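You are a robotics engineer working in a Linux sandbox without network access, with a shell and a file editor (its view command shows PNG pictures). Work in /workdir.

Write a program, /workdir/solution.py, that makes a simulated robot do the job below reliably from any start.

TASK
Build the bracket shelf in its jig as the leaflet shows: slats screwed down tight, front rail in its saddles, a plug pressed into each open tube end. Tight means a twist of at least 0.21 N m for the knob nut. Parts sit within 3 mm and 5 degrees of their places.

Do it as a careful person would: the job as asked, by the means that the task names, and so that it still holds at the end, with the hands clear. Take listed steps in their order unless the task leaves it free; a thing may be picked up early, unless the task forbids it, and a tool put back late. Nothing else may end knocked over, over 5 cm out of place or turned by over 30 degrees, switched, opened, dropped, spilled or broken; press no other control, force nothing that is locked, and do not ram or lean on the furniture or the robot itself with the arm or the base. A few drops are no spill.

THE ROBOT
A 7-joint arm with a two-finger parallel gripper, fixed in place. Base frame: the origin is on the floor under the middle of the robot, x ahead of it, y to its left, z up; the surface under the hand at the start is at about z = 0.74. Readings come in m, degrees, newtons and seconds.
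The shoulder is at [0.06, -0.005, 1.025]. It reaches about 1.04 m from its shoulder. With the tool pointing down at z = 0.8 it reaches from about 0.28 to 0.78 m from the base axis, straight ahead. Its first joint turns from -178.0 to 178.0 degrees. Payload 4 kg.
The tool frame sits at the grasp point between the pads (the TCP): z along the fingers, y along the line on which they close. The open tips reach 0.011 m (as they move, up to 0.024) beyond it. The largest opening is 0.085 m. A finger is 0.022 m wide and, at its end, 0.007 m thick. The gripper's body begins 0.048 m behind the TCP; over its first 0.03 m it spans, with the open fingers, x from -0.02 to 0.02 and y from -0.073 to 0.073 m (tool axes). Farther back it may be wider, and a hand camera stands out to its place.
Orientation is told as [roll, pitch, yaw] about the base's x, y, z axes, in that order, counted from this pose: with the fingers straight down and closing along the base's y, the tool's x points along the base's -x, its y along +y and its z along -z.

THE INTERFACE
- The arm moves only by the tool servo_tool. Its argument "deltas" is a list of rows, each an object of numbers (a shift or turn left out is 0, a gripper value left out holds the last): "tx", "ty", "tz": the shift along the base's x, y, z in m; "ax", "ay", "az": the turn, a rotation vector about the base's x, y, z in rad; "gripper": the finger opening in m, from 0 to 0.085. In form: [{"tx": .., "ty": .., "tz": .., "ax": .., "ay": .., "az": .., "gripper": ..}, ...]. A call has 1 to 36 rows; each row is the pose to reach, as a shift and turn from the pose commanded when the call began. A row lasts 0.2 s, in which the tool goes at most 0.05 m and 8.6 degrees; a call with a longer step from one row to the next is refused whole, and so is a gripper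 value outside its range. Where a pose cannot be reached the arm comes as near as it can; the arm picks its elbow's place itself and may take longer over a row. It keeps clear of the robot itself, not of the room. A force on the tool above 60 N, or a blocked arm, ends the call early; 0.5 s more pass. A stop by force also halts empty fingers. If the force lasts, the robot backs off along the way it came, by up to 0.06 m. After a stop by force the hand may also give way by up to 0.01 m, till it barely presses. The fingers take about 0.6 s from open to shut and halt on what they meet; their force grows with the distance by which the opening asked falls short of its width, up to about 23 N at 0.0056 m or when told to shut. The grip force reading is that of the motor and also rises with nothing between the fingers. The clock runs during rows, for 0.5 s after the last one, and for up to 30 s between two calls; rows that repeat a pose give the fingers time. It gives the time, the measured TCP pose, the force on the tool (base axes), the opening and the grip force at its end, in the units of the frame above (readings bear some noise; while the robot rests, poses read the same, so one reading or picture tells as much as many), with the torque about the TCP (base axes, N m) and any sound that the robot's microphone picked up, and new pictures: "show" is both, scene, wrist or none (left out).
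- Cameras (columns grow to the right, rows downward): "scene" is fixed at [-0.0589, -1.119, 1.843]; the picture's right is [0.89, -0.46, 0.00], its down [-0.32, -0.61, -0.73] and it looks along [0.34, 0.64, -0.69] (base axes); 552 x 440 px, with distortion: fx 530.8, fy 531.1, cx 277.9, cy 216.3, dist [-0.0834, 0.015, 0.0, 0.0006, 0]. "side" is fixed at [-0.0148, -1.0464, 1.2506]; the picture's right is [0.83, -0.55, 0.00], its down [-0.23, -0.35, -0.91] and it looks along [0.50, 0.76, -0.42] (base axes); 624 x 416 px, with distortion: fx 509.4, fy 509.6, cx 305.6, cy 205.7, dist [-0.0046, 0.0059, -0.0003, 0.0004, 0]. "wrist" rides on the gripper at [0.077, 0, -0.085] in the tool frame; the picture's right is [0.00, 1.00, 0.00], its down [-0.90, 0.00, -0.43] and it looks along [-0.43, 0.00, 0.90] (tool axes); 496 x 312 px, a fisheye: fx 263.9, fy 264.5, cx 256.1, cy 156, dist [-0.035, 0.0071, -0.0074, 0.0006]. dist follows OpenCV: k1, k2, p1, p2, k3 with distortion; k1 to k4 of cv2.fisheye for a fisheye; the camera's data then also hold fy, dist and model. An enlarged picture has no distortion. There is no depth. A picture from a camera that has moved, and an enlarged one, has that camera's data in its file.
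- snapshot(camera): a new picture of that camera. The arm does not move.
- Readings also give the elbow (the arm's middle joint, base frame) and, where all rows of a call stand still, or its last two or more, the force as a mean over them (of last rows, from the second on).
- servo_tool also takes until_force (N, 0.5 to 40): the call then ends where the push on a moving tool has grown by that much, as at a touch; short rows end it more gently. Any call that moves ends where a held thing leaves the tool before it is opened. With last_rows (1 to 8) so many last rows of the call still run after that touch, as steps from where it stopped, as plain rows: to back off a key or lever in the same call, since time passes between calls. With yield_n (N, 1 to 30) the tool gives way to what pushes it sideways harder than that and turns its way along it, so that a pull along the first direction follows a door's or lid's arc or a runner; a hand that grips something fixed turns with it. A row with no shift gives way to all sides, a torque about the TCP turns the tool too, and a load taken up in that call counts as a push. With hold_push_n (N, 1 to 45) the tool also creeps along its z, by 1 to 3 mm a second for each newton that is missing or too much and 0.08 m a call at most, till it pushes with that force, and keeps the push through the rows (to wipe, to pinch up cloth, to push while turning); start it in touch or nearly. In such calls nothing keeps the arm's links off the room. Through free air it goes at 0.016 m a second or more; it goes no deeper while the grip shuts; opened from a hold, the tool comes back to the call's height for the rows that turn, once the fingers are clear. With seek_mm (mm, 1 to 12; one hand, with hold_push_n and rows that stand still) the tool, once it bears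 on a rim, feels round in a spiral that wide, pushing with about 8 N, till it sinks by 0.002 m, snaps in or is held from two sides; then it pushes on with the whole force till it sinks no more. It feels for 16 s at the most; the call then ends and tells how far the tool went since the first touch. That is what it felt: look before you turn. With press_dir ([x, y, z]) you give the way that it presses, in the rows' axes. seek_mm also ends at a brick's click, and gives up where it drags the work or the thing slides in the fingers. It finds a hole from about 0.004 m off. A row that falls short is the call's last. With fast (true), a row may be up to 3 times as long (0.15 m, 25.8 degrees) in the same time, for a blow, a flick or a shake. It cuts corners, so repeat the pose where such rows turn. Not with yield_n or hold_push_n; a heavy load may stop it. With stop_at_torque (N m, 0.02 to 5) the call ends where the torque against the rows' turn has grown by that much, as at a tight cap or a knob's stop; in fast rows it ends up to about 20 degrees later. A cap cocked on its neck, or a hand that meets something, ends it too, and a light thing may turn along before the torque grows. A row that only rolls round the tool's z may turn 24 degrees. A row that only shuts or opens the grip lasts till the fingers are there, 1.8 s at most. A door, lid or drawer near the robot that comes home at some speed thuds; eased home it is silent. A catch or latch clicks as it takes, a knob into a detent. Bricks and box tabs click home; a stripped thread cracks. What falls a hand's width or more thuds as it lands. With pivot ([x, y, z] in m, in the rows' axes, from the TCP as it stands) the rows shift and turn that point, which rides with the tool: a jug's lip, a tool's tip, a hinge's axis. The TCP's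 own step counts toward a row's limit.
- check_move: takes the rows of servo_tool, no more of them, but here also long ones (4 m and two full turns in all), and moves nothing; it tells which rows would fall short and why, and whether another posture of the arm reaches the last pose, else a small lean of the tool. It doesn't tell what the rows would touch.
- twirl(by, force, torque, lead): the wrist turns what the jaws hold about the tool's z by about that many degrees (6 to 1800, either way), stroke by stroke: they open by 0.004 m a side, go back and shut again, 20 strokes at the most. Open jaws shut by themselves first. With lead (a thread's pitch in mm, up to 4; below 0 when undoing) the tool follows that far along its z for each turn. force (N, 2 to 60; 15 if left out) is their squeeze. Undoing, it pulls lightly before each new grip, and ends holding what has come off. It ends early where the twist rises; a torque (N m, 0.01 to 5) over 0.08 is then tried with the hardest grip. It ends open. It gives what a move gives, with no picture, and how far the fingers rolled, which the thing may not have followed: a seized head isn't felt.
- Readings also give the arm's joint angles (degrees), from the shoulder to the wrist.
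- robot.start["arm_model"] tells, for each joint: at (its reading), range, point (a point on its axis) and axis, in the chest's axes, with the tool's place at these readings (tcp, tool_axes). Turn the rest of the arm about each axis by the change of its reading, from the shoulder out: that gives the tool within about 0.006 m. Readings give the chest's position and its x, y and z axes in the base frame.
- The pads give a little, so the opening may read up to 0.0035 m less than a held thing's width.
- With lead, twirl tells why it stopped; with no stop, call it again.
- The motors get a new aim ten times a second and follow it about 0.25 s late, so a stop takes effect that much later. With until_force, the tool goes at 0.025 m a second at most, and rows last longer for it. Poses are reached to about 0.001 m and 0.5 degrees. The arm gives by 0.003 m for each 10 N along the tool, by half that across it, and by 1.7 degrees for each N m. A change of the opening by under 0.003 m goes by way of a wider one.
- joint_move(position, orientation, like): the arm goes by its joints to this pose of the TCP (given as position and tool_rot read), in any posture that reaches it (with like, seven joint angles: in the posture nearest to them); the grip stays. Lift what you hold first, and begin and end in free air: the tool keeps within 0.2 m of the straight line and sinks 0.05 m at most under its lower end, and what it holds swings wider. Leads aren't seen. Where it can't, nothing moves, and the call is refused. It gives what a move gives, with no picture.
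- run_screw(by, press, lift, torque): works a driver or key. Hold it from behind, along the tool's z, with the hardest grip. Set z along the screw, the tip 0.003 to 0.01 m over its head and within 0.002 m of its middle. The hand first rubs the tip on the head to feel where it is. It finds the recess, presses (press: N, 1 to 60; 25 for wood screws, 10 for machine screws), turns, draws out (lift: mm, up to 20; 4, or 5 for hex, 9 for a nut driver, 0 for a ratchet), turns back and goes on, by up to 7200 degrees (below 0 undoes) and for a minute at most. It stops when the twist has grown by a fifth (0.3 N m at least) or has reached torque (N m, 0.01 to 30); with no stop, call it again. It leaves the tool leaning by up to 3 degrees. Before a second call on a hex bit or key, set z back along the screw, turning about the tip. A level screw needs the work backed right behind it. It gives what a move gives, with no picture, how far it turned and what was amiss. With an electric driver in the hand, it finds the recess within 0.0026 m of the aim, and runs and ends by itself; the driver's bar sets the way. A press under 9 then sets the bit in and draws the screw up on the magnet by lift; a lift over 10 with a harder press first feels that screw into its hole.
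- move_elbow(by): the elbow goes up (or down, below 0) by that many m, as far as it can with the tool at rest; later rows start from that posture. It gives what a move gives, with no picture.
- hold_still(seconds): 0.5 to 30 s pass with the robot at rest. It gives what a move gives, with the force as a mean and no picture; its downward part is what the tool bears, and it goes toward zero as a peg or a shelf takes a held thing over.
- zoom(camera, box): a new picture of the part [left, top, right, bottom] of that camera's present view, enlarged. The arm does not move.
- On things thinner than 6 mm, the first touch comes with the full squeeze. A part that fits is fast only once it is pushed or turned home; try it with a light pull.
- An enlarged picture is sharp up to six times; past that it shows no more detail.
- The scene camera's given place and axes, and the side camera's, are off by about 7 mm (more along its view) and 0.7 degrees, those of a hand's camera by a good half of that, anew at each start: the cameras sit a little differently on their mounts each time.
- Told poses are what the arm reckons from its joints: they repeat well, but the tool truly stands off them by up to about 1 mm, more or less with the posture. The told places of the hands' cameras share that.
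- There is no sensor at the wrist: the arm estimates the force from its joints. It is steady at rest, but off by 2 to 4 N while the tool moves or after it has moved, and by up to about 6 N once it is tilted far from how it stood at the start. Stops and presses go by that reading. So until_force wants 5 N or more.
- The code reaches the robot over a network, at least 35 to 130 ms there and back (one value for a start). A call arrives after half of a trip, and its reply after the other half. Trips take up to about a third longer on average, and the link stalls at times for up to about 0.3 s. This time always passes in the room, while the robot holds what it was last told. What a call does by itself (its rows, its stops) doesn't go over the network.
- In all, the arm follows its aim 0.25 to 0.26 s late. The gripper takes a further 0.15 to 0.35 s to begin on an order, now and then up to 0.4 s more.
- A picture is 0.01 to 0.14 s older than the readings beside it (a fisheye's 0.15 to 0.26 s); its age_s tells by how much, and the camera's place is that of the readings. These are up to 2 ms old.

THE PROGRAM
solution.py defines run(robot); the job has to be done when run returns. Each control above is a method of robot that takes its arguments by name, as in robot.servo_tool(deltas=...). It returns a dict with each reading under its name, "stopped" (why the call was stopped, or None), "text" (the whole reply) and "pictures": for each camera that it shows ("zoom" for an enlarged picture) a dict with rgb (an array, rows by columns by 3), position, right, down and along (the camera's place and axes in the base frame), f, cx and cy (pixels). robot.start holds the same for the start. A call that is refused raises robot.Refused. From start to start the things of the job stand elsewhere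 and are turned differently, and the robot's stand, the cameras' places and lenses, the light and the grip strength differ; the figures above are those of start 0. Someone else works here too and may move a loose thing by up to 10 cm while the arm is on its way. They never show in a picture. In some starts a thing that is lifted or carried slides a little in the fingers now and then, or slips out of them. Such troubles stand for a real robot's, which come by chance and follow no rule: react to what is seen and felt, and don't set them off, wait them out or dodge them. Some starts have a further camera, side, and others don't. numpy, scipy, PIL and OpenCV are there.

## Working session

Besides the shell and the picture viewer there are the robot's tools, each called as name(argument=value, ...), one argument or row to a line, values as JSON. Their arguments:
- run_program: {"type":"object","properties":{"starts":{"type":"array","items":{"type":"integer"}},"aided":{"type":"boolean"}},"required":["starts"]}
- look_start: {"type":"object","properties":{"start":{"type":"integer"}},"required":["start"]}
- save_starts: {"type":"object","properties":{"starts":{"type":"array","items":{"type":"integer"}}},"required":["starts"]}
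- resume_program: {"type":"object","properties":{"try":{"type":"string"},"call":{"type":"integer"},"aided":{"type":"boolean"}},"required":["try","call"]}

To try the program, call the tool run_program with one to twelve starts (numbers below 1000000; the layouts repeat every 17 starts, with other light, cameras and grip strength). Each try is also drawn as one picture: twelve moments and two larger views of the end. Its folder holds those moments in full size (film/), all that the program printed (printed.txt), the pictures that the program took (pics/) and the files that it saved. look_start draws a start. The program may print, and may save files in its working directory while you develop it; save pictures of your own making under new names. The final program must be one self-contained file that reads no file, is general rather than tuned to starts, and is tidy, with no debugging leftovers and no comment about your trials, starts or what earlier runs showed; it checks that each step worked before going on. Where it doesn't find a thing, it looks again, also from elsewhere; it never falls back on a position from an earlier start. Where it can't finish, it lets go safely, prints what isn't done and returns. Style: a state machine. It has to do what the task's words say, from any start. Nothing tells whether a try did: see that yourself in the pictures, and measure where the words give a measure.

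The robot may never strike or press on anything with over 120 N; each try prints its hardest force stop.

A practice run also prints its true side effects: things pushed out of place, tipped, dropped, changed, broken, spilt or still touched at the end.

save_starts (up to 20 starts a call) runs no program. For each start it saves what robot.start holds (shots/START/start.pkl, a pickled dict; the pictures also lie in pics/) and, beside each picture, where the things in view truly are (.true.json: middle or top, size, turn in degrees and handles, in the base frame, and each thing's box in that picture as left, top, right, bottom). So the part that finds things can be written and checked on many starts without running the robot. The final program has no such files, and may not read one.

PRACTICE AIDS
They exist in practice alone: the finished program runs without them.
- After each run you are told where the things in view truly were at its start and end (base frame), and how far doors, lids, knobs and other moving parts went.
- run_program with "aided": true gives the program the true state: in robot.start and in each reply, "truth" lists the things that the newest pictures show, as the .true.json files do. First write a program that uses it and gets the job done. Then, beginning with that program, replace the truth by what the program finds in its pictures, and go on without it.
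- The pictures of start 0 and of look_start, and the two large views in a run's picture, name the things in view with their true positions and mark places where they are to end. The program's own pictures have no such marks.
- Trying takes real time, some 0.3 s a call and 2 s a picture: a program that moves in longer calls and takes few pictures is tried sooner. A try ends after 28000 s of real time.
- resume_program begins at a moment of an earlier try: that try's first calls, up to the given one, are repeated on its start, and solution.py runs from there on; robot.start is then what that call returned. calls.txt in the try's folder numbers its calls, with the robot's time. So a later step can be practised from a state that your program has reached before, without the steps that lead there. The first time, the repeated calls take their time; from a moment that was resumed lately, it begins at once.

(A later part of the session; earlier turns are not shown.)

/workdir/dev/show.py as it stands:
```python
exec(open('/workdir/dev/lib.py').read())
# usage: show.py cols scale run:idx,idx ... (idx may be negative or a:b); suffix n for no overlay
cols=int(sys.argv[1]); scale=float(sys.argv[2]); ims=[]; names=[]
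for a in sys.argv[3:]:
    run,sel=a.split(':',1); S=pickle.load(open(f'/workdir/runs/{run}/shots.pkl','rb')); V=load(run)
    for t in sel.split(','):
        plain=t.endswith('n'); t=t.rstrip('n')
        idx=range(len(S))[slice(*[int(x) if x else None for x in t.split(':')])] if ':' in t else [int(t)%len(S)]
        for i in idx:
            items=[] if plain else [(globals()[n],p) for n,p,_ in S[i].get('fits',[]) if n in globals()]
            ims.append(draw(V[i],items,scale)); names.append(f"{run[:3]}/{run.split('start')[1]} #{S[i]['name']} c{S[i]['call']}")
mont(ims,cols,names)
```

```bash
cd /workdir; head -32 runs/049_start17/printed.txt | cut -c1-150; grep -n "heard" runs/049_start17/log.txt | grep -v snap | cut -c1-220 | head -20; echo; grep -n -B12 -A3 "passed its limit" runs/049_start23/log.txt | cut -c1-200
```

```text
left bracket: the knob slipped out of the fingers
  (call 41 t 70.3 )
  hunt knob []
DROP bracket for left bracket at [-93.  64. 266.] share 0.66 call 127
left bracket: the bracket slipped out of the fingers
  (call 129 t 214.1 )
  hunt bracket [[-197.0, 58.0, 75.0, 0.7, 0.0, 0.7]]
  hunt knob [[168.0, 145.0, 10.0, 0.1, 0.0, -1.0]]
plug in the left arm: the plug slipped out of the fingers
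  (call 354 t 602.0 )
  hunt plug []
DROP plug for plug in the left arm at [-173.  251.  224.] share 0.63 call 470
plug in the left arm: the plug slipped out of the fingers
  (call 472 t 811.8 )
  hunt plug []
DROP plug for plug in the right arm at [-28. 495. 132.] share 0.84 call 595
plug in the right arm: the plug slipped out of the fingers
  (call 597 t 1024.7 )
  hunt plug []
plug in the right arm: no plug is in sight
  (call 718 t 1252.0 )
  hunt plug []
plug in the right arm: no plug is in sight
  (call 836 t 1469.3 )
  hunt plug []
plug in the right arm: no plug is in sight
  (call 954 t 1687.0 )
GIVE UP plug in the right arm
DROP slat for back slat at [-92.  73. 291.] share 0.84 call 966
back slat: the slat has shifted in the fingers
  (call 974 t 1720.2 )
  put slat [-121.  201.   -1.] -> [-115. -235.    0.] slant 1 call 983
534:  [471] servo 4  t=809.7 p=[335.3 140.6 972.1] F=[-0.4 -0.9 0.7] w=54.8 heard: thud
535:  [472] servo 1  t=811.1 p=[335.1 140.9 972.1] F=[0.5 -0.8 0.5] w=0.0 heard: thud
663:  [596] servo 4  t=1022.4 p=[513.6 389.5 850.2] F=[-0.1 0.4 -2.1] w=54.8 heard: thud
1198:  [1161] servo 4  t=2080.0 p=[426.3 127.0 1005.7] F=[0.3 0.5 0.4] w=85.3 heard: thud
1934:  [1923] servo 4  t=3485.7 p=[430.0 37.7 1063.0] F=[-0.7 0.0 -0.8] w=55.6 heard: thud

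748-  [700] joint   t=1131.9 p=[468.3 -371.9 1096.9] F=[2.3 -0.7 -1.5] w=85.1 
749-  [701] joint   t=1133.9 p=[522.2 -501.5 1099.4] F=[1.0 0.8 0.6] w=85.1 
750-  [702] servo 1  t=1134.7 p=[522.0 -502.0 1099.2] F=[1.5 1.2 0.2] w=85.1 
751-  share slat 3 1.0
752-  share slat 3 0.99
753-  share rail 3 0.88
754-  share knob 3 0.99
755-  share knob 3 1.0
756-  share knob 3 0.99
757-  share knob 3 0.98
758-  share plug 3 0.75
759-  share plug 3 0.75
760:  [704] joint   t=1142.0 p=[477.4 20.1 929.7] F=[2.8 -13.4 0.5] w=84.8 stops so far: 1, the hardest at 85 N | stopped: the force on the tool passed its limit at 85 N (the readings are from after t
761-== RECOVER
762-STATE r704 call 704 t 1142.0
763-  [705] servo 8  t=1144.3 p=[476.3 4.5 1048.5] F=[1.8 -1.8 -0.6] w=80.8 stops so far: 1, the hardest at 85 N
```

```bash
cd /workdir; L=runs/049_start17/log.txt; f(){ awk -v a="[$2]" -v b="[$3]" '$1==a{p=1} p{print} $1==b{exit}' $1 | cut -c1-190; }; f $L 960 985; echo; f $L 1280 1307; grep -c thud runs/049_start21/log.txt runs/049_start23/log.txt
```

```text
  [960] servo 2  t=1699.0 p=[386.9 99.0 802.1] F=[0.9 0.0 -0.3] w=65.1 
  [961] servo 8 {'until_force': 10} t=1701.2 p=[387.5 98.6 767.1] F=[-1.0 0.2 -1.3] w=65.1 
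  [962] servo 1  t=1703.0 p=[387.6 98.6 767.3] F=[-0.1 1.1 -1.0] w=54.8 
  [963] servo 5  t=1704.6 p=[387.0 98.6 817.3] F=[1.6 -1.0 -2.4] w=54.8 
  [964] joint   t=1708.2 p=[415.9 156.0 803.0] F=[-0.8 0.3 -1.0] w=54.8 
  [965] joint   t=1710.8 p=[494.2 152.2 1038.8] F=[-0.2 0.3 -2.7] w=54.8 
  [966] joint   t=1712.4 p=[429.2 6.9 1031.7] F=[-1.0 -0.9 -3.0] w=54.8 
  [967] servo 4  t=1713.7 p=[420.5 -65.3 1030.9] F=[-0.3 -0.6 -0.5] w=85.3 
  [968] servo 1  t=1715.3 p=[420.9 -65.2 1030.8] F=[-1.4 0.3 1.8] w=15.1 
  [969] servo 1  t=1716.0 p=[420.6 -65.2 1030.8] F=[-1.1 -0.2 0.4] w=15.1 
  [970] servo 3  t=1717.3 p=[421.4 -65.5 1070.8] F=[0.8 -1.1 -1.5] w=15.1 
  [971] joint   t=1718.4 p=[414.3 -92.1 1071.3] F=[-0.2 0.2 -0.8] w=15.1 
  [972] servo 3  t=1719.5 p=[414.6 -91.8 1030.9] F=[-0.3 -0.1 -1.2] w=15.1 
  [973] servo 1  t=1720.2 p=[414.4 -91.8 1030.9] F=[-0.3 -0.2 -2.0] w=15.1 
  fit SLAT [-0.    0.02 -0.03 -0.    0.15  0.27] 0.2
  fit SLAT [-0.49  0.25  3.84 -0.03 -2.63  0.54] 0.39
  fit SLAT [-0.33  0.1   1.32 -0.02  1.09  0.28] 0.34
  fit SLAT [ 0.13 -0.02  0.62 -0.   -0.7  -0.13] 0.17
  fit SLAT [-0.13  0.14  2.75 -0.03 -1.24  0.06] 0.45
  fit SLAT [-0.    0.12  0.02 -0.02  3.27 -0.01] 0.42
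  fit SLAT [-0.14  0.37  2.76 -0.04 -4.57  1.03] 0.4
== RECOVER
STATE r974 call 974 t 1720.2
  [975] servo 9 {'until_force': 15} t=1722.9 p=[414.5 -91.8 1070.9] F=[-0.6 -0.3 -3.2] w=15.1 
  [976] joint   t=1726.3 p=[542.7 -33.5 1058.7] F=[-1.0 -0.9 -2.7] w=15.1 
  [977] joint   t=1728.5 p=[596.8 -380.1 957.8] F=[-0.4 0.7 -1.7] w=15.1 
  [978] joint   t=1730.0 p=[469.0 -337.7 827.2] F=[-1.1 -1.0 0.1] w=14.7 
  [979] servo 4  t=1731.3 p=[469.8 -338.0 806.9] F=[-0.9 0.6 7.9] w=14.7 
  [980] servo 2  t=1732.2 p=[470.1 -338.0 806.8] F=[-3.9 1.8 17.4] w=14.7 
  [981] servo 8 {'until_force': 6} t=1733.3 p=[470.1 -337.7 806.8] F=[0.0 -0.2 1.2] w=14.7 stopped in row 3: the force on the tool changed by as much as was asked; the commanded pose now lie
  [982] servo 1  t=1734.4 p=[469.2 -337.2 806.8] F=[-0.4 -1.2 0.8] w=30.4 
  [983] servo 4  t=1735.8 p=[468.3 -337.1 856.6] F=[-0.6 -1.3 -1.1] w=30.4 
  [984] servo 3  t=1737.2 p=[441.1 -365.0 860.5] F=[1.6 -0.2 -0.2] w=30.4 
  [986] servo 1  t=1738.8 p=[440.7 -365.0 860.4] F=[0.5 -0.4 -1.0] w=84.8 
  [987] joint   t=1740.0 p=[452.9 -377.3 935.9] F=[-0.4 -1.0 -1.9] w=84.8 
  [988] joint   t=1743.5 p=[446.1 -169.4 983.4] F=[-1.1 -1.0 -0.8] w=84.8 
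  [989] joint   t=1747.0 p=[386.5 -94.4 1096.7] F=[-1.4 -0.4 -1.3] w=84.8 
  [990] joint   t=1748.0 p=[388.7 -102.1 1066.6] F=[-0.2 -0.7 0.2] w=84.8 
  [991] servo 1  t=1748.8 p=[388.9 -102.0 1066.8] F=[-0.2 -0.7 -0.4] w=84.8 
  [993] joint   t=1753.2 p=[466.7 -257.7 1063.4] F=[-1.2 0.1 -2.1] w=84.8 
  [994] joint   t=1757.5 p=[439.2 -541.6 1032.7] F=[-1.0 0.1 -0.9] w=84.8 
  [995] servo 1  t=1758.3 p=[439.3 -541.4 1032.9] F=[-1.0 0.3 -0.8] w=84.8 
  [997] joint   t=1760.6 p=[479.6 -321.4 1032.5] F=[-0.4 -0.2 0.3] w=84.8 
  [998] servo 1  t=1761.4 p=[479.6 -321.8 1032.2] F=[-1.0 -0.1 0.0] w=84.8 
  [1000] joint   t=1765.9 p=[443.7 -124.3 1032.4] F=[-0.9 -1.4 -0.5] w=84.8 
  [1001] servo 1  t=1766.7 p=[443.8 -124.6 1032.3] F=[-1.2 -1.0 -0.4] w=84.8 
  [1003] joint   t=1768.5 p=[278.6 -180.3 1032.3] F=[-0.6 -1.6 -0.1] w=84.8 
  [1004] servo 1  t=1769.2 p=[279.1 -180.0 1032.3] F=[-0.9 -1.1 -0.1] w=84.8 
  [1006] joint   t=1773.0 p=[413.2 -90.5 1051.2] F=[-0.5 1.0 -0.9] w=84.8 
  [1007] servo 1  t=1773.7 p=[413.1 -90.5 1051.2] F=[-0.2 1.1 -0.9] w=84.8 
  [1009] joint   t=1776.4 p=[417.9 338.5 1029.8] F=[0.0 0.3 0.2] w=84.8 
  [1010] servo 1  t=1777.1 p=[418.4 338.1 1029.7] F=[-0.4 0.3 -0.2] w=84.8 
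  [1012] joint   t=1779.1 p=[446.9 117.7 1030.9] F=[-1.3 -0.3 0.2] w=84.8 
  [1013] servo 1  t=1779.8 p=[447.0 117.9 1030.8] F=[-1.1 -0.8 0.2] w=84.8 
  [1015] joint   t=1783.0 p=[463.7 15.9 1028.9] F=[-1.2 -0.3 -1.3] w=84.8 
  [1016] joint   t=1786.0 p=[460.2 -86.2 1032.0] F=[-0.2 0.3 -0.7] w=84.8 
  [1017] servo 1  t=1786.7 p=[460.2 -85.9 1032.2] F=[-0.1 0.2 -1.0] w=84.8 
  [1019] joint   t=1789.6 p=[672.8 239.5 1068.7] F=[-0.7 0.6 -0.4] w=84.8 
  [1020] servo 1  t=1791.1 p=[672.8 239.4 1068.7] F=[-0.3 0.7 -0.2] w=84.8 
  [1022] joint   t=1792.8 p=[639.9 1.9 1070.4] F=[-0.2 1.7 -1.3] w=84.8 
  [1023] servo 1  t=1793.6 p=[639.7 1.9 1069.3] F=[0.0 1.6 -1.2] w=84.8 
  [1025] joint   t=1795.4 p=[605.6 9.9 1224.9] F=[-1.2 1.7 -2.1] w=84.8 
  [1026] joint   t=1799.4 p=[489.4 122.0 1106.6] F=[-0.6 1.0 -0.6] w=84.8 
  [1027] joint   t=1803.3 p=[392.6 122.0 1072.9] F=[-0.5 -1.0 -0.7] w=84.8 
  [1028] joint   t=1807.4 p=[365.6 113.1 1134.6] F=[-0.3 -2.6 -2.9] w=84.8 
  [1029] joint   t=1808.8 p=[373.3 133.9 1071.0] F=[-3.0 -2.5 -1.9] w=84.8 
  [1030] servo 1  t=1809.5 p=[373.3 134.0 1071.2] F=[-3.1 -2.7 -2.1] w=84.8 
  [1032] joint   t=1813.7 p=[376.1 -32.8 1199.7] F=[-1.4 -0.7 -1.7] w=84.8 
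  [1033] servo 1  t=1814.4 p=[376.1 -32.9 1199.7] F=[-1.6 -0.8 -1.8] w=84.8 
  [1035] joint   t=1818.2 p=[425.4 -62.8 1117.8] F=[-0.8 -0.6 -1.8] w=84.8 
  [1036] joint   t=1821.9 p=[446.2 -156.4 1052.3] F=[0.6 -0.2 1.4] w=84.8 
  [1037] joint   t=1825.6 p=[373.2 -337.5 1072.2] F=[1.0 2.6 -1.3] w=84.8 
  [1038] servo 1  t=1826.4 p=[373.4 -337.3 1072.3] F=[0.8 2.9 -0.8] w=84.8 
  [1040] joint   t=1829.9 p=[523.1 -551.8 1101.0] F=[-1.6 0.9 -0.8] w=84.8 
  [1041] servo 1  t=1830.7 p=[523.1 -551.8 1101.0] F=[-1.1 1.1 -0.8] w=84.8 
  share slat 3 1.0
  share rail 3 0.86
  share knob 3 0.99
  share knob 3 0.99
  share knob 3 0.98
  share knob 3 1.0
  [1043] joint   t=1835.8 p=[489.1 -337.2 1007.9] F=[-0.9 -1.8 -0.8] w=84.8 
  [1044] servo 1  t=1836.5 p=[489.0 -337.1 1008.0] F=[-0.4 -1.7 -0.5] w=84.8 
  [1046] joint   t=1840.9 p=[426.8 -358.0 970.6] F=[-1.0 -0.1 -0.9] w=84.8 
  [1047] joint   t=1845.1 p=[360.3 -362.2 935.1] F=[-0.5 -0.9 0.0] w=84.8 
  [1048] servo 1  t=1845.8 p=[360.4 -362.2 935.1] F=[-0.5 -0.5 0.0] w=84.8 
  [1050] joint   t=1850.0 p=[325.5 -353.0 888.0] F=[-0.9 0.9 0.8] w=84.8 
  [1051] joint   t=1853.8 p=[307.2 -352.2 862.5] F=[0.7 0.2 -1.4] w=84.8 
  [1052] joint   t=1857.6 p=[294.5 -372.1 855.8] F=[-0.2 2.7 -1.3] w=84.8 
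  [1053] joint   t=1861.5 p=[267.7 -416.4 860.9] F=[1.0 2.1 -2.3] w=84.8 
  [1054] servo 1  t=1862.2 p=[267.8 -416.4 861.0] F=[0.9 2.2 -2.2] w=84.8 
  share slat 3 0.97
  IDENTIFY slat True from [ 404. -338.  749.] to [ 559. -339.  771.] up [0.   1.   0.02] shots 223 226
  [1056] joint   t=1877.2 p=[625.5 -146.2 1070.4] F=[-0.4 0.9 -1.4] w=84.8 
  [1057] joint   t=1880.6 p=[585.7 422.4 849.8] F=[0.1 -0.1 0.9] w=84.8 
  [1058] servo 1  t=1881.3 p=[586.0 422.0 850.2] F=[0.3 -0.4 0.8] w=84.8 
  [1060] joint   t=1885.2 p=[353.4 356.7 903.3] F=[0.9 0.0 0.1] w=84.8 
  [1061] joint   t=1888.8 p=[592.3 393.7 865.0] F=[-0.6 0.8 0.0] w=84.8 
  [1062] joint   t=1892.3 p=[728.3 333.2 967.8] F=[-1.6 2.9 -4.8] w=84.8 
  [1063] joint   t=1894.4 p=[445.0 378.3 857.0] F=[0.4 1.6 -1.8] w=84.8 
  [1064] servo 1  t=1895.2 p=[445.4 378.3 856.9] F=[0.0 1.8 -1.5] w=84.8 
  [1066] joint   t=1898.9 p=[801.4 252.8 1000.8] F=[-0.8 1.7 -4.6] w=84.8 
  [1067] joint   t=1901.8 p=[796.6 258.0 841.3] F=[0.9 1.7 -2.0] w=84.8 
  [1068] joint   t=1904.6 p=[728.2 314.3 795.8] F=[0.3 0.0 0.3] w=84.8 
  [1069] joint   t=1907.8 p=[603.7 391.7 827.5] F=[1.7 -0.8 0.8] w=84.8 
  [1070] servo 1  t=1908.5 p=[603.9 391.7 827.3] F=[2.1 -0.3 0.2] w=84.8 
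  IDENTIFY plug False from [570. 450. 760.] to [566. 451. 750.] up [-0.14 -0.01 -0.99] shots 226 229
  [1072] joint   t=1914.2 p=[534.3 386.0 898.4] F=[1.8 -0.5 -1.0] w=84.8 
  [1073] servo 1  t=1914.9 p=[534.0 385.8 897.2] F=[1.1 -0.6 -0.9] w=84.8 
  [1075] joint   t=1916.2 p=[545.7 389.1 977.1] F=[0.7 1.1 0.8] w=84.8 
  [1076] joint   t=1919.9 p=[392.8 156.3 819.3] F=[-1.0 -1.8 -1.0] w=84.8 
  [1077] joint   t=1923.8 p=[503.3 163.1 937.8] F=[-1.0 -0.3 -3.4] w=84.8 
  [1078] joint   t=1927.6 p=[356.7 421.3 907.5] F=[-1.3 1.2 -2.1] w=84.8 
  [1079] joint   t=1928.7 p=[358.8 401.1 853.9] F=[-0.4 2.4 -2.1] w=84.8 
  [1080] servo 1  t=1929.4 p=[358.8 401.4 854.4] F=[-0.1 1.8 -2.2] w=84.8 
  [1082] joint   t=1932.9 p=[514.4 208.9 1016.7] F=[-2.3 2.7 -4.4] w=84.8 
  [1083] joint   t=1936.2 p=[443.8 97.8 1010.7] F=[-0.2 -2.2 -2.6] w=84.8 
  [1084] joint   t=1939.4 p=[395.9 229.3 854.0] F=[0.0 -1.8 0.8] w=84.8 
  [1085] joint   t=1942.5 p=[555.3 349.0 853.9] F=[2.4 0.4 -0.8] w=84.8 
  [1086] servo 1  t=1943.3 p=[555.0 349.1 853.6] F=[1.8 0.3 -0.2] w=84.8 
  IDENTIFY plug False from [483. 473. 757.] to [477. 475. 751.] up [ 0.99 -0.1   0.1 ] shots 229 232
  [1088] joint   t=1948.6 p=[528.9 399.5 851.4] F=[0.5 -0.2 -0.5] w=84.8 
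  [1089] servo 1  t=1949.4 p=[528.7 400.0 851.0] F=[0.6 -0.6 -0.2] w=84.8 
  [1091] joint   t=1952.4 p=[686.5 363.8 791.6] F=[0.1 0.7 0.0] w=84.8 
  [1092] joint   t=1955.1 p=[824.1 265.0 834.8] F=[-0.8 0.8 -2.3] w=84.8 
  [1093] joint   t=1958.5 p=[751.6 295.0 841.7] F=[-0.4 2.5 -2.6] w=84.8 
  [1094] joint   t=1962.0 p=[635.6 339.0 925.7] F=[-1.1 1.8 -5.4] w=84.8 
  [1095] joint   t=1964.5 p=[420.2 414.9 824.3] F=[-0.3 3.4 -2.2] w=84.8 
  [1096] servo 1  t=1966.0 p=[420.0 415.0 824.3] F=[-0.2 2.6 -2.4] w=84.8 
  [1098] joint   t=1969.6 p=[621.3 338.9 971.3] F=[-1.4 3.8 -3.2] w=84.8 
  [1099] joint   t=1973.8 p=[702.6 294.2 792.6] F=[0.0 1.3 -1.5] w=84.8 
  [1100] joint   t=1977.9 p=[680.8 255.8 862.8] F=[0.2 2.1 0.0] w=84.8 
  [1101] joint   t=1981.9 p=[538.1 383.5 824.2] F=[2.0 -1.5 -0.8] w=84.8 
  [1102] servo 1  t=1982.7 p=[538.3 383.3 824.3] F=[1.7 -1.0 -0.2] w=84.8 
  IDENTIFY plug False from [495. 458. 783.] to [478. 474. 756.] up [ 0.99  0.   -0.17] shots 232 235
STATE 6c1103 call 1103 t 1982.7
== next 6 cpu 175 wall 1954
  [1104] servo 1  t=1988.3 p=[538.3 383.3 824.2] F=[1.1 -0.8 0.0] w=31.9 
  [1105] joint   t=1989.8 p=[571.8 389.2 981.7] F=[2.0 1.2 -1.0] w=31.9 
  [1106] joint   t=1992.7 p=[676.1 24.9 975.7] F=[0.4 1.0 -1.2] w=31.9 
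  [1107] joint   t=1995.5 p=[548.2 -352.8 1044.8] F=[-1.1 1.6 -1.3] w=31.9 
  [1108] joint   t=1996.9 p=[534.5 -340.7 878.8] F=[-1.1 1.5 0.4] w=31.9 
  [1109] servo 1  t=1997.7 p=[535.1 -341.2 878.3] F=[-1.2 1.0 -0.8] w=31.9 
  fit SLAT [ 0.02 -0.17  1.4   0.48 -0.05  0.14] 0.94
  share slat 1 0.91
  [1111] servo 2  t=1998.8 p=[545.9 -338.4 835.2] F=[-1.4 -1.2 -0.5] w=31.9 
  [1112] servo 7 {'until_force': 10} t=2000.8 p=[555.3 -338.0 801.2] F=[-2.2 0.8 0.4] w=31.9 
  [1113] servo 1  t=2002.1 p=[555.2 -338.0 801.5] F=[-2.2 0.6 -0.3] w=14.7 
  [1114] servo 5  t=2003.7 p=[555.5 -337.3 851.8] F=[-0.3 -0.3 -2.2] w=14.7 
  [1115] joint   t=2006.5 p=[439.6 -348.9 843.2] F=[-0.3 0.9 -1.7] w=14.7 
  [1116] servo 4  t=2007.9 p=[439.5 -348.7 818.8] F=[0.3 0.8 -2.6] w=14.7 
  [1117] servo 8 {'until_force': 6} t=2010.3 p=[439.9 -349.4 793.8] F=[-0.2 1.1 0.7] w=15.1 stopped in row 8: the force on the tool changed by as much as was asked; the commanded pose now li
  [1118] servo 1  t=2011.5 p=[439.9 -349.4 793.7] F=[0.3 0.7 -0.3] w=31.3 
  [1119] servo 4  t=2012.8 p=[427.0 -377.3 833.4] F=[1.7 1.1 -1.1] w=31.3 
  [1120] joint   t=2015.6 p=[469.7 -287.4 954.3] F=[-1.0 0.4 -0.9] w=31.3 
  [1121] servo 1  t=2016.3 p=[470.0 -287.4 954.4] F=[-1.2 0.4 -1.1] w=31.3 
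  [1123] joint   t=2019.7 p=[348.9 -386.3 927.0] F=[1.2 1.0 -1.1] w=31.3 
  [1124] servo 1  t=2020.4 p=[348.8 -386.3 927.0] F=[0.9 1.3 -1.3] w=31.3 
  [1126] joint   t=2024.5 p=[400.7 -352.9 913.5] F=[-0.8 1.6 0.5] w=31.3 
  [1127] joint   t=2028.3 p=[487.9 -356.6 954.4] F=[-2.1 -0.3 -0.1] w=31.3 
  [1128] servo 1  t=2029.1 p=[487.8 -356.6 954.6] F=[-1.5 -0.9 0.3] w=31.3 
  share slat 3 0.99
  IDENTIFY slat True from [ 444. -332.  768.] to [ 453. -348.  752.] up [ 0.01 -0.    1.  ] shots 236 239
STATE 6c1129 call 1129 t 2029.1
== next 6 cpu 184 wall 2005
  [1130] servo 1  t=2038.2 p=[487.8 -356.6 954.6] F=[-2.2 -0.7 0.4] w=65.1 
  [1131] joint   t=2040.4 p=[486.7 -349.8 846.3] F=[-0.4 -0.9 1.9] w=65.1 
  [1132] servo 1  t=2041.1 p=[486.7 -349.8 846.8] F=[-1.0 -0.8 1.8] w=65.1 
  fit SLAT [ 1.5  -0.39 -2.11 -0.    0.    0.27] 0.81
  share slat 1 0.61
  [1134] servo 2  t=2042.3 p=[487.2 -348.5 799.9] F=[-1.0 0.5 0.4] w=65.1 
  [1135] servo 7 {'until_force': 10} t=2044.2 p=[486.8 -347.8 764.5] F=[0.2 0.5 -0.2] w=65.1 
  [1136] servo 1  t=2045.9 p=[486.9 -347.8 764.7] F=[1.2 0.2 -0.1] w=54.8 
  [1137] servo 5  t=2047.4 p=[486.8 -347.9 813.9] F=[-1.1 -0.8 -2.5] w=54.8 
  [1138] joint   t=2050.0 p=[483.6 -387.3 994.6] F=[-1.2 0.1 -2.1] w=54.8 
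  [1139] joint   t=2052.1 p=[353.5 -73.5 1059.5] F=[-0.9 -1.0 -0.5] w=54.8 
  [1140] joint   t=2053.8 p=[413.9 -70.4 1025.3] F=[-0.2 0.7 -1.6] w=54.8 
  [1141] servo 1  t=2054.7 p=[414.3 -69.9 1025.3] F=[-1.2 -0.4 -1.3] w=54.8 
  fit SLAT [ 0.69  0.08  0.25 -0.19  0.06  0.11] 0.98
  [1143] servo 1  t=2055.5 p=[414.0 -70.3 1025.5] F=[-0.2 -0.8 -1.3] w=54.8 
  fit SLAT [-0.11  0.29  0.1  -0.26  0.06 -0.07] 1.0
  fit STUD [ 0.78 -1.32 -0.02  0.   -0.    0.  ] 0.66
  [1145] servo 7  t=2057.6 p=[464.5 -71.5 1008.2] F=[-0.5 -1.9 -0.9] w=54.8 
  [1146] servo 9 {'until_force': 8} t=2060.3 p=[465.0 -71.8 976.9] F=[-0.7 0.3 -0.6] w=54.8 stopped in row 9: the force on the tool changed by as much as was asked; the commanded pose now li
  [1147] servo 1  t=2061.5 p=[464.4 -71.6 977.1] F=[-0.6 -0.3 -0.6] w=65.1 
  [1148] servo 6  t=2063.2 p=[464.7 -70.3 1056.8] F=[-1.6 -0.1 0.5] w=65.1 
  [1149] servo 1  t=2063.9 p=[464.9 -70.4 1056.4] F=[-2.1 0.4 0.6] w=65.1 
  fit SLAT [ 1.32 -1.84  0.44 -0.19 -0.25 -0.17] 0.95
  offset back slat [ 1.3 -1.8  0.4]
STATE 7c1150 call 1150 t 2063.9
== next 7 cpu 186 wall 2040
  [1151] servo 1  t=2065.1 p=[464.9 -70.4 1056.4] F=[-1.6 0.4 0.6] w=65.1 
  [1152] joint   t=2067.1 p=[484.7 76.6 1065.4] F=[-0.6 0.3 -0.5] w=65.1 
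  [1153] joint   t=2069.0 p=[415.6 206.5 843.6] F=[-1.5 -0.7 0.1] w=65.1 
  [1154] servo 1  t=2069.7 p=[416.0 206.3 844.0] F=[-0.9 0.0 0.2] w=65.1 
  fit SLAT [-0.1  -1.76 -0.02  0.    0.    0.2 ] 0.97
  share slat 1 1.0
  [1156] servo 2  t=2070.9 p=[416.5 206.4 799.0] F=[0.5 -0.7 0.3] w=65.1 
  [1157] servo 8 {'until_force': 10} t=2073.0 p=[416.3 206.8 764.0] F=[1.0 0.7 0.2] w=65.1 
  [1158] servo 1  t=2074.7 p=[416.3 206.8 764.0] F=[0.6 0.4 0.6] w=54.8 
  [1159] servo 5  t=2076.2 p=[416.1 206.8 814.4] F=[0.0 0.1 -1.4] w=54.8 
  [1160] joint   t=2078.6 p=[433.4 150.9 960.8] F=[-0.9 0.6 -2.7] w=54.8 
  [1161] servo 4  t=2080.0 p=[426.3 127.0 1005.7] F=[0.3 0.5 0.4] w=85.3 heard: thud
  [1162] servo 1  t=2081.3 p=[426.6 127.5 1005.6] F=[-1.1 0.7 0.6] w=0.0 
== RECOVER
STATE r1162 call 1162 t 2082.1
  [1163] servo 1  t=2083.3 p=[426.6 127.5 1005.6] F=[-1.2 1.1 0.7] w=16.0 
  [1165] servo 1  t=2084.8 p=[426.6 127.5 1005.6] F=[-1.1 1.0 0.8] w=85.3 
  [1166] joint   t=2087.4 p=[403.4 44.0 1066.2] F=[-0.7 1.2 -1.6] w=85.3 
  [1167] joint   t=2090.6 p=[389.4 -102.2 1067.7] F=[-1.5 0.0 -0.5] w=85.3 
  [1168] servo 1  t=2091.3 p=[389.3 -102.1 1067.5] F=[-1.4 -0.4 -0.3] w=85.3 
  [1170] joint   t=2095.8 p=[465.7 -265.5 1072.2] F=[-1.6 -0.8 -0.4] w=85.3 
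< truncated lines 213-2037 >
...84.8 
  [3140] servo 1  t=5605.7 p=[640.5 3.4 1068.6] F=[-0.7 3.1 -1.3] w=84.8 
  [3142] joint   t=5607.4 p=[607.0 11.4 1224.4] F=[-0.6 2.9 -1.9] w=84.8 
  [3143] joint   t=5612.1 p=[489.3 124.3 1105.2] F=[-0.4 0.6 -0.7] w=84.8 
  [3144] joint   t=5616.1 p=[391.9 122.5 1072.1] F=[-1.5 -0.8 -1.9] w=84.8 
  [3145] joint   t=5620.1 p=[365.2 113.4 1135.3] F=[-1.8 -1.0 -3.5] w=84.8 
  [3146] joint   t=5621.6 p=[373.4 133.9 1070.5] F=[-2.1 -0.9 -3.1] w=84.8 
  [3147] servo 1  t=5622.3 p=[373.3 133.9 1070.7] F=[-2.0 -1.4 -2.8] w=84.8 
  [3149] joint   t=5626.4 p=[376.2 -33.2 1200.1] F=[-1.7 1.2 -2.5] w=84.8 
  [3150] servo 1  t=5627.1 p=[376.3 -33.1 1199.9] F=[-1.7 0.9 -2.3] w=84.8 
  [3152] joint   t=5630.2 p=[405.0 -47.7 1166.9] F=[-1.1 0.3 -0.8] w=84.8 
  [3153] joint   t=5633.2 p=[433.3 -94.3 1128.2] F=[-0.6 0.7 -1.4] w=84.8 
  [3154] joint   t=5636.2 p=[441.5 -189.5 1073.8] F=[-0.7 0.3 0.1] w=84.8 
  [3155] joint   t=5639.1 p=[373.8 -337.4 1072.2] F=[-0.3 3.2 -1.3] w=84.8 
  [3156] servo 1  t=5639.8 p=[374.0 -337.0 1072.3] F=[-0.3 2.3 -1.6] w=84.8 
  [3158] joint   t=5643.4 p=[523.3 -552.3 1100.7] F=[-1.7 1.9 -1.3] w=84.8 
  [3159] servo 1  t=5644.1 p=[523.1 -552.3 1100.9] F=[-1.6 2.1 -1.1] w=84.8 
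  [3161] joint   t=5648.3 p=[729.4 -65.0 1069.8] F=[-1.3 2.2 -0.6] w=84.8 
  [3162] joint   t=5650.8 p=[531.9 390.0 891.5] F=[1.9 0.8 0.3] w=84.8 
  [3163] servo 1  t=5651.6 p=[532.3 389.4 891.7] F=[1.2 0.7 0.3] w=84.8 
  [3165] joint   t=5652.8 p=[544.5 392.8 971.2] F=[0.6 0.2 -0.9] w=84.8 
  [3166] joint   t=5656.5 p=[390.1 161.5 813.0] F=[-1.1 -0.5 -2.4] w=84.8 
  [3167] joint   t=5660.4 p=[500.3 168.2 928.6] F=[-2.4 0.5 -4.9] w=84.8 
  [3168] joint   t=5664.2 p=[354.3 426.1 901.8] F=[0.0 3.8 -1.6] w=84.8 
  [3169] joint   t=5665.3 p=[356.8 404.7 848.3] F=[0.1 3.4 -1.0] w=84.8 
  [3170] servo 1  t=5666.0 p=[356.8 405.1 848.7] F=[0.2 3.8 -2.2] w=84.8 
  [3172] joint   t=5669.3 p=[499.3 236.3 996.5] F=[-1.5 1.8 -4.4] w=84.8 
  [3173] joint   t=5672.5 p=[451.9 146.6 1005.0] F=[-2.0 -0.2 -1.2] w=84.8 
  [3174] joint   t=5675.5 p=[399.0 262.2 848.6] F=[-0.9 -1.1 -0.2] w=84.8 
  [3175] joint   t=5678.6 p=[514.8 418.3 818.5] F=[0.6 1.2 -0.7] w=84.8 
  [3176] servo 1  t=5679.3 p=[514.8 418.3 818.6] F=[0.5 1.2 -0.5] w=84.8 
  IDENTIFY plug False from [481. 477. 751.] to [481. 470. 751.] up [ 0.94  0.17 -0.3 ] shots 630 633
  [3178] joint   t=5684.0 p=[497.4 422.7 871.0] F=[-0.9 1.2 -0.6] w=84.8 
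  [3179] servo 1  t=5684.8 p=[497.4 422.7 871.1] F=[-0.6 1.0 -0.8] w=84.8 
  [3181] joint   t=5687.2 p=[553.3 326.6 878.4] F=[1.5 1.3 -1.2] w=84.8 
  [3182] servo 1  t=5688.0 p=[553.0 326.9 878.2] F=[1.7 1.4 -0.9] w=84.8 
  [3184] joint   t=5691.3 p=[219.9 358.5 871.1] F=[0.2 -1.9 -1.5] w=84.8 
  [3185] joint   t=5694.6 p=[283.1 120.2 848.2] F=[-1.2 -1.4 -2.6] w=84.8 
  [3186] joint   t=5697.8 p=[463.8 130.9 931.6] F=[-2.4 0.0 -4.1] w=84.8 
  [3187] joint   t=5701.1 p=[473.5 351.1 918.5] F=[-1.3 2.6 -3.2] w=84.8 
  [3188] joint   t=5703.3 p=[405.8 407.4 821.8] F=[-0.2 3.0 -2.0] w=84.8 
  [3189] servo 1  t=5704.0 p=[405.9 407.4 821.9] F=[-0.9 3.8 -2.5] w=84.8 
  IDENTIFY plug False from [481. 451. 781.] to [479. 474. 753.] up [ 0.99 -0.02 -0.15] shots 633 636
STATE 14c3190 call 3190 t 5704.0
== next 14 cpu 517 wall 5679
== RECOVER
STATE r3190 call 3190 t 5704.0
  [3191] servo 3  t=5707.8 p=[372.7 388.5 835.8] F=[-0.9 1.8 -2.9] w=84.8 
  [3193] joint   t=5712.4 p=[386.0 -167.1 1117.1] F=[-1.4 -0.5 -3.6] w=84.8 
  [3194] joint   t=5713.9 p=[308.0 -241.8 1118.3] F=[-2.1 -1.2 -2.0] w=84.8 
  [3195] joint   t=5717.4 p=[317.9 -31.3 1060.5] F=[0.1 1.2 -0.9] w=84.8 
  [3196] joint   t=5718.7 p=[311.3 -45.2 1066.3] F=[-0.7 1.4 -1.1] w=84.8 
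  [3197] joint   t=5719.9 p=[334.9 -118.9 1086.4] F=[-0.5 0.6 -1.7] w=84.8 
  [3198] joint   t=5720.9 p=[336.4 -122.6 1091.1] F=[-1.6 1.2 -2.2] w=84.8 
  [3199] joint   t=5722.2 p=[337.0 -45.4 1089.7] F=[-0.5 1.5 0.1] w=84.8 
  [3200] joint   t=5723.7 p=[246.1 -68.9 1081.9] F=[0.5 0.2 -0.6] w=84.8 
  [3201] joint   t=5725.3 p=[295.9 -60.2 1068.7] F=[-2.5 1.3 -1.3] w=84.8 
  [3202] joint   t=5726.7 p=[297.1 -182.5 1129.3] F=[-1.0 1.1 -0.7] w=84.8 
  [3203] joint   t=5728.6 p=[226.6 -281.6 1065.5] F=[-3.1 -0.4 -1.3] w=84.8 
  [3204] joint   t=5730.7 p=[234.2 -111.0 1051.5] F=[-0.7 0.8 0.7] w=84.8 
  [3205] joint   t=5732.7 p=[268.7 -312.6 1182.9] F=[-3.3 0.5 -1.5] w=84.8 
  [3206] joint   t=5734.5 p=[144.9 -170.3 1042.8] F=[-0.5 0.0 -0.8] w=84.8 
  [3207] joint   t=5736.4 p=[340.0 -125.0 1151.0] F=[0.1 1.0 -0.9] w=84.8 
  [3208] servo 1  t=5737.2 p=[339.6 -125.1 1151.0] F=[-0.1 0.4 -0.9] w=84.8 
  [3210] servo 1  t=5738.0 p=[339.7 -125.1 1151.0] F=[-0.1 0.6 -0.6] w=84.8 
  offset front rail [-1.9 -1.7 -0.7]
  [3212] joint   t=5739.6 p=[340.8 -166.1 1154.3] F=[-1.9 1.3 -0.9] w=84.8 
  [3213] joint   t=5741.4 p=[341.4 -133.5 1117.5] F=[-1.7 0.9 -0.8] w=84.8 
  [3214] joint   t=5742.6 p=[294.4 -184.2 1071.9] F=[-1.0 0.6 -0.6] w=84.8 
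  [3215] joint   t=5743.8 p=[286.2 -125.5 1082.7] F=[-2.0 0.1 -1.3] w=84.8 
  [3216] joint   t=5744.9 p=[267.6 -159.4 1103.9] F=[-0.3 0.6 -0.6] w=84.8 
  [3217] joint   t=5746.0 p=[291.3 -125.0 1095.1] F=[-1.6 1.1 -0.2] w=84.8 
  [3218] joint   t=5747.2 p=[281.5 -86.9 1062.2] F=[-0.2 1.2 -0.2] w=84.8 
  [3219] joint   t=5748.9 p=[175.7 -10.8 1021.8] F=[1.7 0.9 0.6] w=84.8 
  [3220] joint   t=5751.4 p=[177.5 -183.9 963.5] F=[-1.1 -0.1 -0.6] w=84.8 
  [3221] joint   t=5753.2 p=[251.1 -171.0 986.1] F=[-1.2 1.9 -0.9] w=84.8 
  [3222] joint   t=5755.0 p=[214.7 -309.5 1044.8] F=[-1.4 0.3 -0.5] w=84.8 
  [3223] joint   t=5758.9 p=[468.2 -203.4 1252.6] F=[-1.6 1.9 -3.2] w=84.8 
  [3224] servo 1  t=5759.7 p=[468.0 -203.3 1252.4] F=[-1.5 1.9 -2.9] w=84.8 
  [3226] servo 1  t=5760.5 p=[468.0 -203.4 1252.4] F=[-1.6 2.1 -2.5] w=84.8 
  offset front rail [-0.9 -0.4 -0. ]
  [3228] servo 1  t=5761.4 p=[468.0 -203.4 1252.4] F=[-1.8 2.2 -2.3] w=84.8 
  [3229] joint   t=5764.5 p=[409.9 -42.5 1069.3] F=[-1.1 0.6 0.2] w=84.8 
  [3230] joint   t=5767.5 p=[389.9 -101.7 1067.3] F=[-1.3 0.6 0.0] w=84.8 
  [3231] servo 1  t=5768.3 p=[389.8 -101.6 1067.3] F=[-1.5 0.6 0.6] w=84.8 
  [3233] joint   t=5772.8 p=[466.9 -265.6 1072.4] F=[-2.4 1.1 -1.9] w=84.8 
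  [3234] joint   t=5777.2 p=[439.9 -541.9 1033.1] F=[-0.9 0.7 -0.8] w=84.8 
  [3235] servo 1  t=5778.0 p=[439.8 -542.0 1033.1] F=[-1.4 0.2 -0.3] w=84.8 
  [3237] joint   t=5780.3 p=[479.6 -321.9 1032.6] F=[-0.8 1.2 -1.8] w=84.8 
  [3238] servo 1  t=5781.0 p=[479.7 -321.7 1032.0] F=[-0.5 1.1 -2.0] w=84.8 
  [3240] joint   t=5785.6 p=[444.0 -124.0 1032.3] F=[-0.2 0.0 -0.8] w=84.8 
  [3241] servo 1  t=5786.3 p=[444.1 -124.3 1032.2] F=[-0.3 -0.1 -1.2] w=84.8 
  [3243] joint   t=5788.1 p=[278.9 -180.0 1032.3] F=[-0.3 0.2 -0.7] w=84.8 
  [3244] servo 1  t=5788.8 p=[279.5 -179.9 1032.0] F=[-0.9 -0.1 -0.6] w=84.8 
  [3246] joint   t=5792.6 p=[413.3 -90.7 1050.7] F=[-2.0 0.3 -1.5] w=84.8 
  [3247] servo 1  t=5793.3 p=[413.4 -90.7 1050.9] F=[-2.8 0.5 -1.5] w=84.8 
  [3249] joint   t=5796.1 p=[418.0 338.1 1030.3] F=[-1.5 0.6 -1.0] w=84.8 
  [3250] servo 1  t=5796.9 p=[418.3 337.7 1030.5] F=[-1.5 1.3 -1.1] w=84.8 
  [3252] joint   t=5798.9 p=[446.9 117.4 1030.7] F=[-0.8 0.8 -1.4] w=84.8 
  [3253] servo 1  t=5799.6 p=[446.9 117.9 1030.6] F=[-1.9 1.2 -1.1] w=84.8 
  [3255] joint   t=5802.7 p=[464.2 15.5 1028.6] F=[-1.4 1.7 -1.7] w=84.8 
  [3256] joint   t=5805.7 p=[459.7 -86.2 1032.9] F=[-1.0 1.9 -0.5] w=84.8 
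  [3257] servo 1  t=5806.5 p=[459.8 -85.9 1032.8] F=[-1.3 1.7 -1.0] w=84.8 
  [3259] joint   t=5809.3 p=[673.3 238.5 1069.3] F=[0.4 1.8 -0.2] w=84.8 
  [3260] servo 1  t=5810.8 p=[673.3 238.6 1069.2] F=[0.5 1.7 -0.2] w=84.8 
  [3262] joint   t=5812.7 p=[639.6 2.5 1070.4] F=[0.2 2.1 -1.1] w=84.8 
  [3263] servo 1  t=5813.4 p=[639.8 2.8 1070.0] F=[-0.2 2.1 -1.2] w=84.8 
  [3265] joint   t=5815.2 p=[606.0 9.9 1226.0] F=[-0.5 2.7 -2.1] w=84.8 
  [3266] joint   t=5819.1 p=[488.6 122.1 1106.1] F=[-0.2 1.6 -0.7] w=84.8 
  [3267] joint   t=5823.1 p=[392.3 121.9 1072.9] F=[-1.3 -0.3 -1.7] w=84.8 
  [3268] joint   t=5827.1 p=[365.6 113.5 1134.7] F=[-2.0 -0.7 -2.6] w=84.8 
  [3269] joint   t=5828.6 p=[373.5 133.8 1071.0] F=[-1.9 -0.1 -3.9] w=84.8 
  [3270] servo 1  t=5829.3 p=[373.5 133.7 1071.3] F=[-1.9 -0.1 -4.0] w=84.8 
  [3272] joint   t=5833.4 p=[375.5 -33.6 1199.8] F=[-0.7 0.0 -1.0] w=84.8 
  [3273] servo 1  t=5834.1 p=[375.9 -33.0 1199.9] F=[-1.5 -0.2 -1.4] w=84.8 
  [3275] joint   t=5837.2 p=[404.6 -47.8 1167.0] F=[-0.5 -0.3 -1.1] w=84.8 
  [3276] joint   t=5840.2 p=[432.7 -94.6 1128.4] F=[-0.1 0.5 -0.7] w=84.8 
  [3277] joint   t=5843.1 p=[441.2 -190.3 1074.7] F=[-1.1 1.5 -1.1] w=84.8 
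  [3278] joint   t=5846.1 p=[373.6 -337.0 1072.1] F=[0.9 4.1 -0.8] w=84.8 
  [3279] servo 1  t=5846.8 p=[373.8 -336.8 1072.0] F=[0.9 3.1 -0.9] w=84.8 
  [3281] joint   t=5850.3 p=[522.9 -551.4 1101.6] F=[-1.9 2.2 -2.6] w=84.8 
  [3282] servo 1  t=5851.1 p=[523.0 -551.3 1101.4] F=[-1.0 1.3 -3.1] w=84.8 
  [3284] joint   t=5855.5 p=[727.9 -63.5 1070.1] F=[-0.6 1.8 -0.9] w=84.8 
  [3285] joint   t=5858.1 p=[530.0 390.9 890.6] F=[1.2 0.2 1.2] w=84.8 
  [3286] servo 1  t=5858.9 p=[530.4 390.6 890.7] F=[0.8 0.5 1.4] w=84.8 
  [3288] joint   t=5862.1 p=[389.5 225.8 810.9] F=[-0.8 -1.8 -0.4] w=84.8 
  [3289] joint   t=5865.2 p=[450.4 121.0 908.3] F=[-2.5 0.0 -3.6] w=84.8 
  [3290] joint   t=5868.2 p=[500.9 235.4 943.2] F=[-2.2 1.3 -3.2] w=84.8 
  [3291] joint   t=5871.3 p=[354.4 406.1 847.0] F=[-1.1 2.8 -2.9] w=84.8 
  [3292] servo 1  t=5872.1 p=[354.7 406.2 847.3] F=[-1.2 3.3 -3.1] w=84.8 
  [3294] joint   t=5875.4 p=[494.6 239.4 991.6] F=[-2.3 1.6 -4.7] w=84.8 
  [3295] joint   t=5878.6 p=[447.5 152.3 1001.9] F=[-1.4 -1.2 -2.3] w=84.8 
  [3296] joint   t=5881.6 p=[396.1 265.9 846.8] F=[-0.4 -0.9 -0.5] w=84.8 
  [3297] joint   t=5884.6 p=[513.0 418.8 817.7] F=[0.8 1.5 -0.7] w=84.8 
  [3298] servo 1  t=5885.4 p=[512.8 419.0 818.2] F=[1.7 1.3 -1.0] w=84.8 
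  IDENTIFY plug False from [479. 478. 750.] to [481. 471. 751.] up [ 0.95  0.15 -0.27] shots 656 659
  [3300] joint   t=5890.5 p=[498.1 423.7 872.2] F=[0.0 1.1 -0.1] w=84.8 
  [3301] servo 1  t=5891.3 p=[498.1 423.6 871.8] F=[-0.4 1.4 -0.2] w=84.8 
  [3303] joint   t=5893.7 p=[553.9 327.6 879.1] F=[0.2 1.1 -0.8] w=84.8 
  [3304] servo 1  t=5894.4 p=[553.6 327.8 879.0] F=[0.1 1.7 -0.7] w=84.8 
  [3306] joint   t=5898.8 p=[380.7 389.2 923.6] F=[0.5 -0.5 -1.9] w=84.8 
  [3307] joint   t=5901.8 p=[385.4 210.4 842.9] F=[-2.1 -0.4 -2.4] w=84.8 
  [3308] joint   t=5905.0 p=[446.4 239.2 883.0] F=[-1.0 0.5 -3.0] w=84.8 
  [3309] joint   t=5909.1 p=[406.6 407.5 822.0] F=[0.3 3.4 -1.0] w=84.8 
  [3310] servo 1  t=5909.8 p=[406.7 407.6 822.3] F=[0.0 2.9 -1.7] w=84.8 
  IDENTIFY plug False from [482. 452. 782.] to [478. 474. 754.] up [-0.05 -0.99 -0.13] shots 659 662
STATE 14c3311 call 3311 t 5909.8
== next 14 cpu 530 wall 5920
== RECOVER
STATE r3311 call 3311 t 5909.8
  [3312] servo 3  t=5914.0 p=[373.5 389.3 836.1] F=[0.6 3.6 -1.9] w=84.8 
STATE 15c3312 call 3312 t 5914.0
== next 15 cpu 531 wall 5924
  [3313] joint   t=5918.8 p=[385.1 -167.5 1117.3] F=[-2.5 1.2 -2.7] w=84.8 
  [3314] joint   t=5920.1 p=[357.3 -166.5 1106.5] F=[-1.8 1.5 -1.0] w=84.8 
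  [3315] joint   t=5923.8 p=[331.8 -47.7 1053.0] F=[-1.4 -0.2 -0.2] w=84.8 
  [3316] joint   t=5925.0 p=[329.1 -33.5 1055.3] F=[-2.5 2.0 -0.5] w=84.8 
  [3317] joint   t=5926.2 p=[364.3 -113.8 1125.6] F=[-1.7 3.0 -2.1] w=84.8 
  [3318] joint   t=5927.4 p=[373.6 -194.8 1154.9] F=[-0.9 2.7 0.1] w=84.8 
  [3319] joint   t=5928.7 p=[370.8 -155.5 1145.6] F=[-0.2 1.5 -1.6] w=84.8 
  [3320] joint   t=5930.0 p=[334.8 -190.5 1150.8] F=[-1.5 1.2 -0.3] w=84.8 
  [3321] joint   t=5931.4 p=[361.6 -120.6 1102.7] F=[-0.8 1.0 -1.3] w=84.8 
  [3322] joint   t=5932.5 p=[311.4 -123.9 1045.3] F=[-1.0 0.7 -1.8] w=84.8 
  [3323] joint   t=5934.2 p=[258.0 -86.3 995.6] F=[1.3 1.2 0.7] w=84.8 
  [3324] joint   t=5936.7 p=[85.8 -238.3 1010.5] F=[-2.1 -0.1 -1.0] w=84.8 
  [3325] joint   t=5939.8 p=[319.4 -18.0 1040.6] F=[-1.5 0.0 -0.9] w=84.8 
  [3326] joint   t=5941.7 p=[404.3 -197.1 1164.3] F=[-2.5 -0.2 -2.3] w=84.8 
  [3327] joint   t=5944.4 p=[224.1 -108.7 946.3] F=[0.0 0.8 -0.4] w=84.8 
  [3328] servo 3  t=5945.6 p=[195.4 -136.9 949.9] F=[0.0 2.4 0.1] w=84.8 
  [3329] servo 1  t=5946.7 p=[195.7 -136.8 949.9] F=[-0.6 2.1 0.1] w=84.8 
  [3331] servo 1  t=5947.4 p=[195.7 -136.8 949.9] F=[-0.6 2.1 0.2] w=84.8 
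  offset front rail [-1.9 -2.  -1.6]

  [1280] servo 1  t=2326.7 p=[493.2 241.3 851.0] F=[-0.1 -0.2 -0.6] w=65.1 
  [1281] joint   t=2328.6 p=[530.9 162.3 860.9] F=[-0.7 0.5 -0.2] w=65.1 
  [1282] servo 1  t=2329.3 p=[530.9 162.5 861.1] F=[-0.8 1.0 -0.7] w=65.1 
  fit SLAT [-1.23 -1.26 -1.96  1.03 -1.18  0.06] 0.8
  share slat 1 1.0
  [1284] servo 2  t=2330.5 p=[527.0 165.5 815.0] F=[-1.0 0.7 -0.3] w=65.1 
  [1285] servo 7 {'until_force': 10} t=2332.5 p=[526.7 168.2 779.4] F=[-0.1 0.7 0.8] w=65.1 
  [1286] servo 1  t=2334.3 p=[526.7 168.7 779.9] F=[0.5 -0.4 -0.3] w=55.2 
  [1287] servo 5  t=2335.9 p=[526.7 168.8 829.9] F=[-0.7 0.9 -1.9] w=55.2 
  [1288] joint   t=2338.3 p=[521.4 174.2 972.1] F=[-0.3 0.1 -0.5] w=55.2 
  [1289] joint   t=2340.6 p=[497.5 -63.8 1071.3] F=[0.5 1.0 -2.0] w=55.2 
  [1290] joint   t=2341.8 p=[430.9 -134.7 1025.1] F=[-1.8 0.3 -1.3] w=55.2 
  [1291] servo 1  t=2342.5 p=[431.3 -134.2 1025.5] F=[-2.1 0.0 -1.2] w=55.2 
  fit SLAT [-0.19  0.87  0.4  -0.18 -1.48 -0.33] 0.75
  [1293] servo 1  t=2343.4 p=[431.3 -134.2 1025.5] F=[-1.6 -0.1 -0.9] w=55.2 
  fit SLAT [-0.33  0.26  0.21 -0.06 -1.58 -0.33] 0.82
  fit STUD [ 2.56  0.33 -0.42 -0.   -0.    0.  ] 0.81
  [1295] servo 6  t=2345.3 p=[385.2 -133.9 1009.5] F=[1.0 -1.0 1.5] w=55.2 
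  [1296] servo 2  t=2346.2 p=[384.1 -134.1 1008.4] F=[-0.3 2.2 3.0] w=55.2 
  [1297] servo 9 {'until_force': 8} t=2347.2 p=[384.2 -134.3 1008.4] F=[-2.0 0.9 1.1] w=55.2 stopped in row 2: the force on the tool changed by as much as was asked; the commanded pose now l
  [1298] servo 10 {'hold_push_n': 10 'seek_mm': 3} t=2353.2 p=[380.9 -135.0 980.3] F=[-0.7 0.9 1.0] w=55.2 the tool went since the first touch: [-0.0036, -0.0004, -0.028] | stopped in row 10
== RECOVER
STATE r1298 call 1298 t 2353.2
  [1299] servo 8 {'until_force': 15} t=2355.5 p=[381.3 -135.4 1020.5] F=[0.1 0.7 -3.6] w=55.2 
  [1300] joint   t=2358.1 p=[454.6 -194.6 1093.6] F=[-1.1 0.6 -1.9] w=55.2 
  [1301] joint   t=2361.1 p=[346.3 -417.6 931.6] F=[-1.1 1.3 -1.5] w=55.2 
  [1302] joint   t=2363.6 p=[371.3 -339.0 815.6] F=[0.0 -0.6 -1.1] w=55.2 
  [1303] servo 4  t=2364.9 p=[371.3 -338.9 790.8] F=[-0.3 0.9 -1.7] w=55.2 
  [1304] servo 8 {'until_force': 6} t=2367.2 p=[371.6 -338.9 768.1] F=[-0.5 -0.1 0.0] w=54.8 stopped in row 8: the force on the tool changed by as much as was asked; the commanded pose now l
  [1305] servo 1  t=2368.4 p=[371.4 -338.7 768.0] F=[-1.1 -0.7 -0.6] w=65.1 
  [1306] servo 4  t=2369.7 p=[374.0 -338.6 818.3] F=[-0.1 -0.1 -0.4] w=65.1 
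  [1307] servo 8  t=2371.9 p=[289.5 -423.5 830.5] F=[-0.9 0.6 -0.8] w=65.1 
runs/049_start21/log.txt:2
runs/049_start23/log.txt:2
```

```bash
cd /workdir; python3 dev/show.py 6 0.5 049_start17:229:235,630:636; grep -n -B2 "IDENTIFY plug" runs/049_start17/log.txt | grep -v "\[[0-9]*\] \(servo\|joint\)" | grep -v "^--" | cut -c1-130 | awk 'NR%2==1' | head -30
```

```text
Shell command timed out.
Tool interaction exceeded 880.0 seconds.
```

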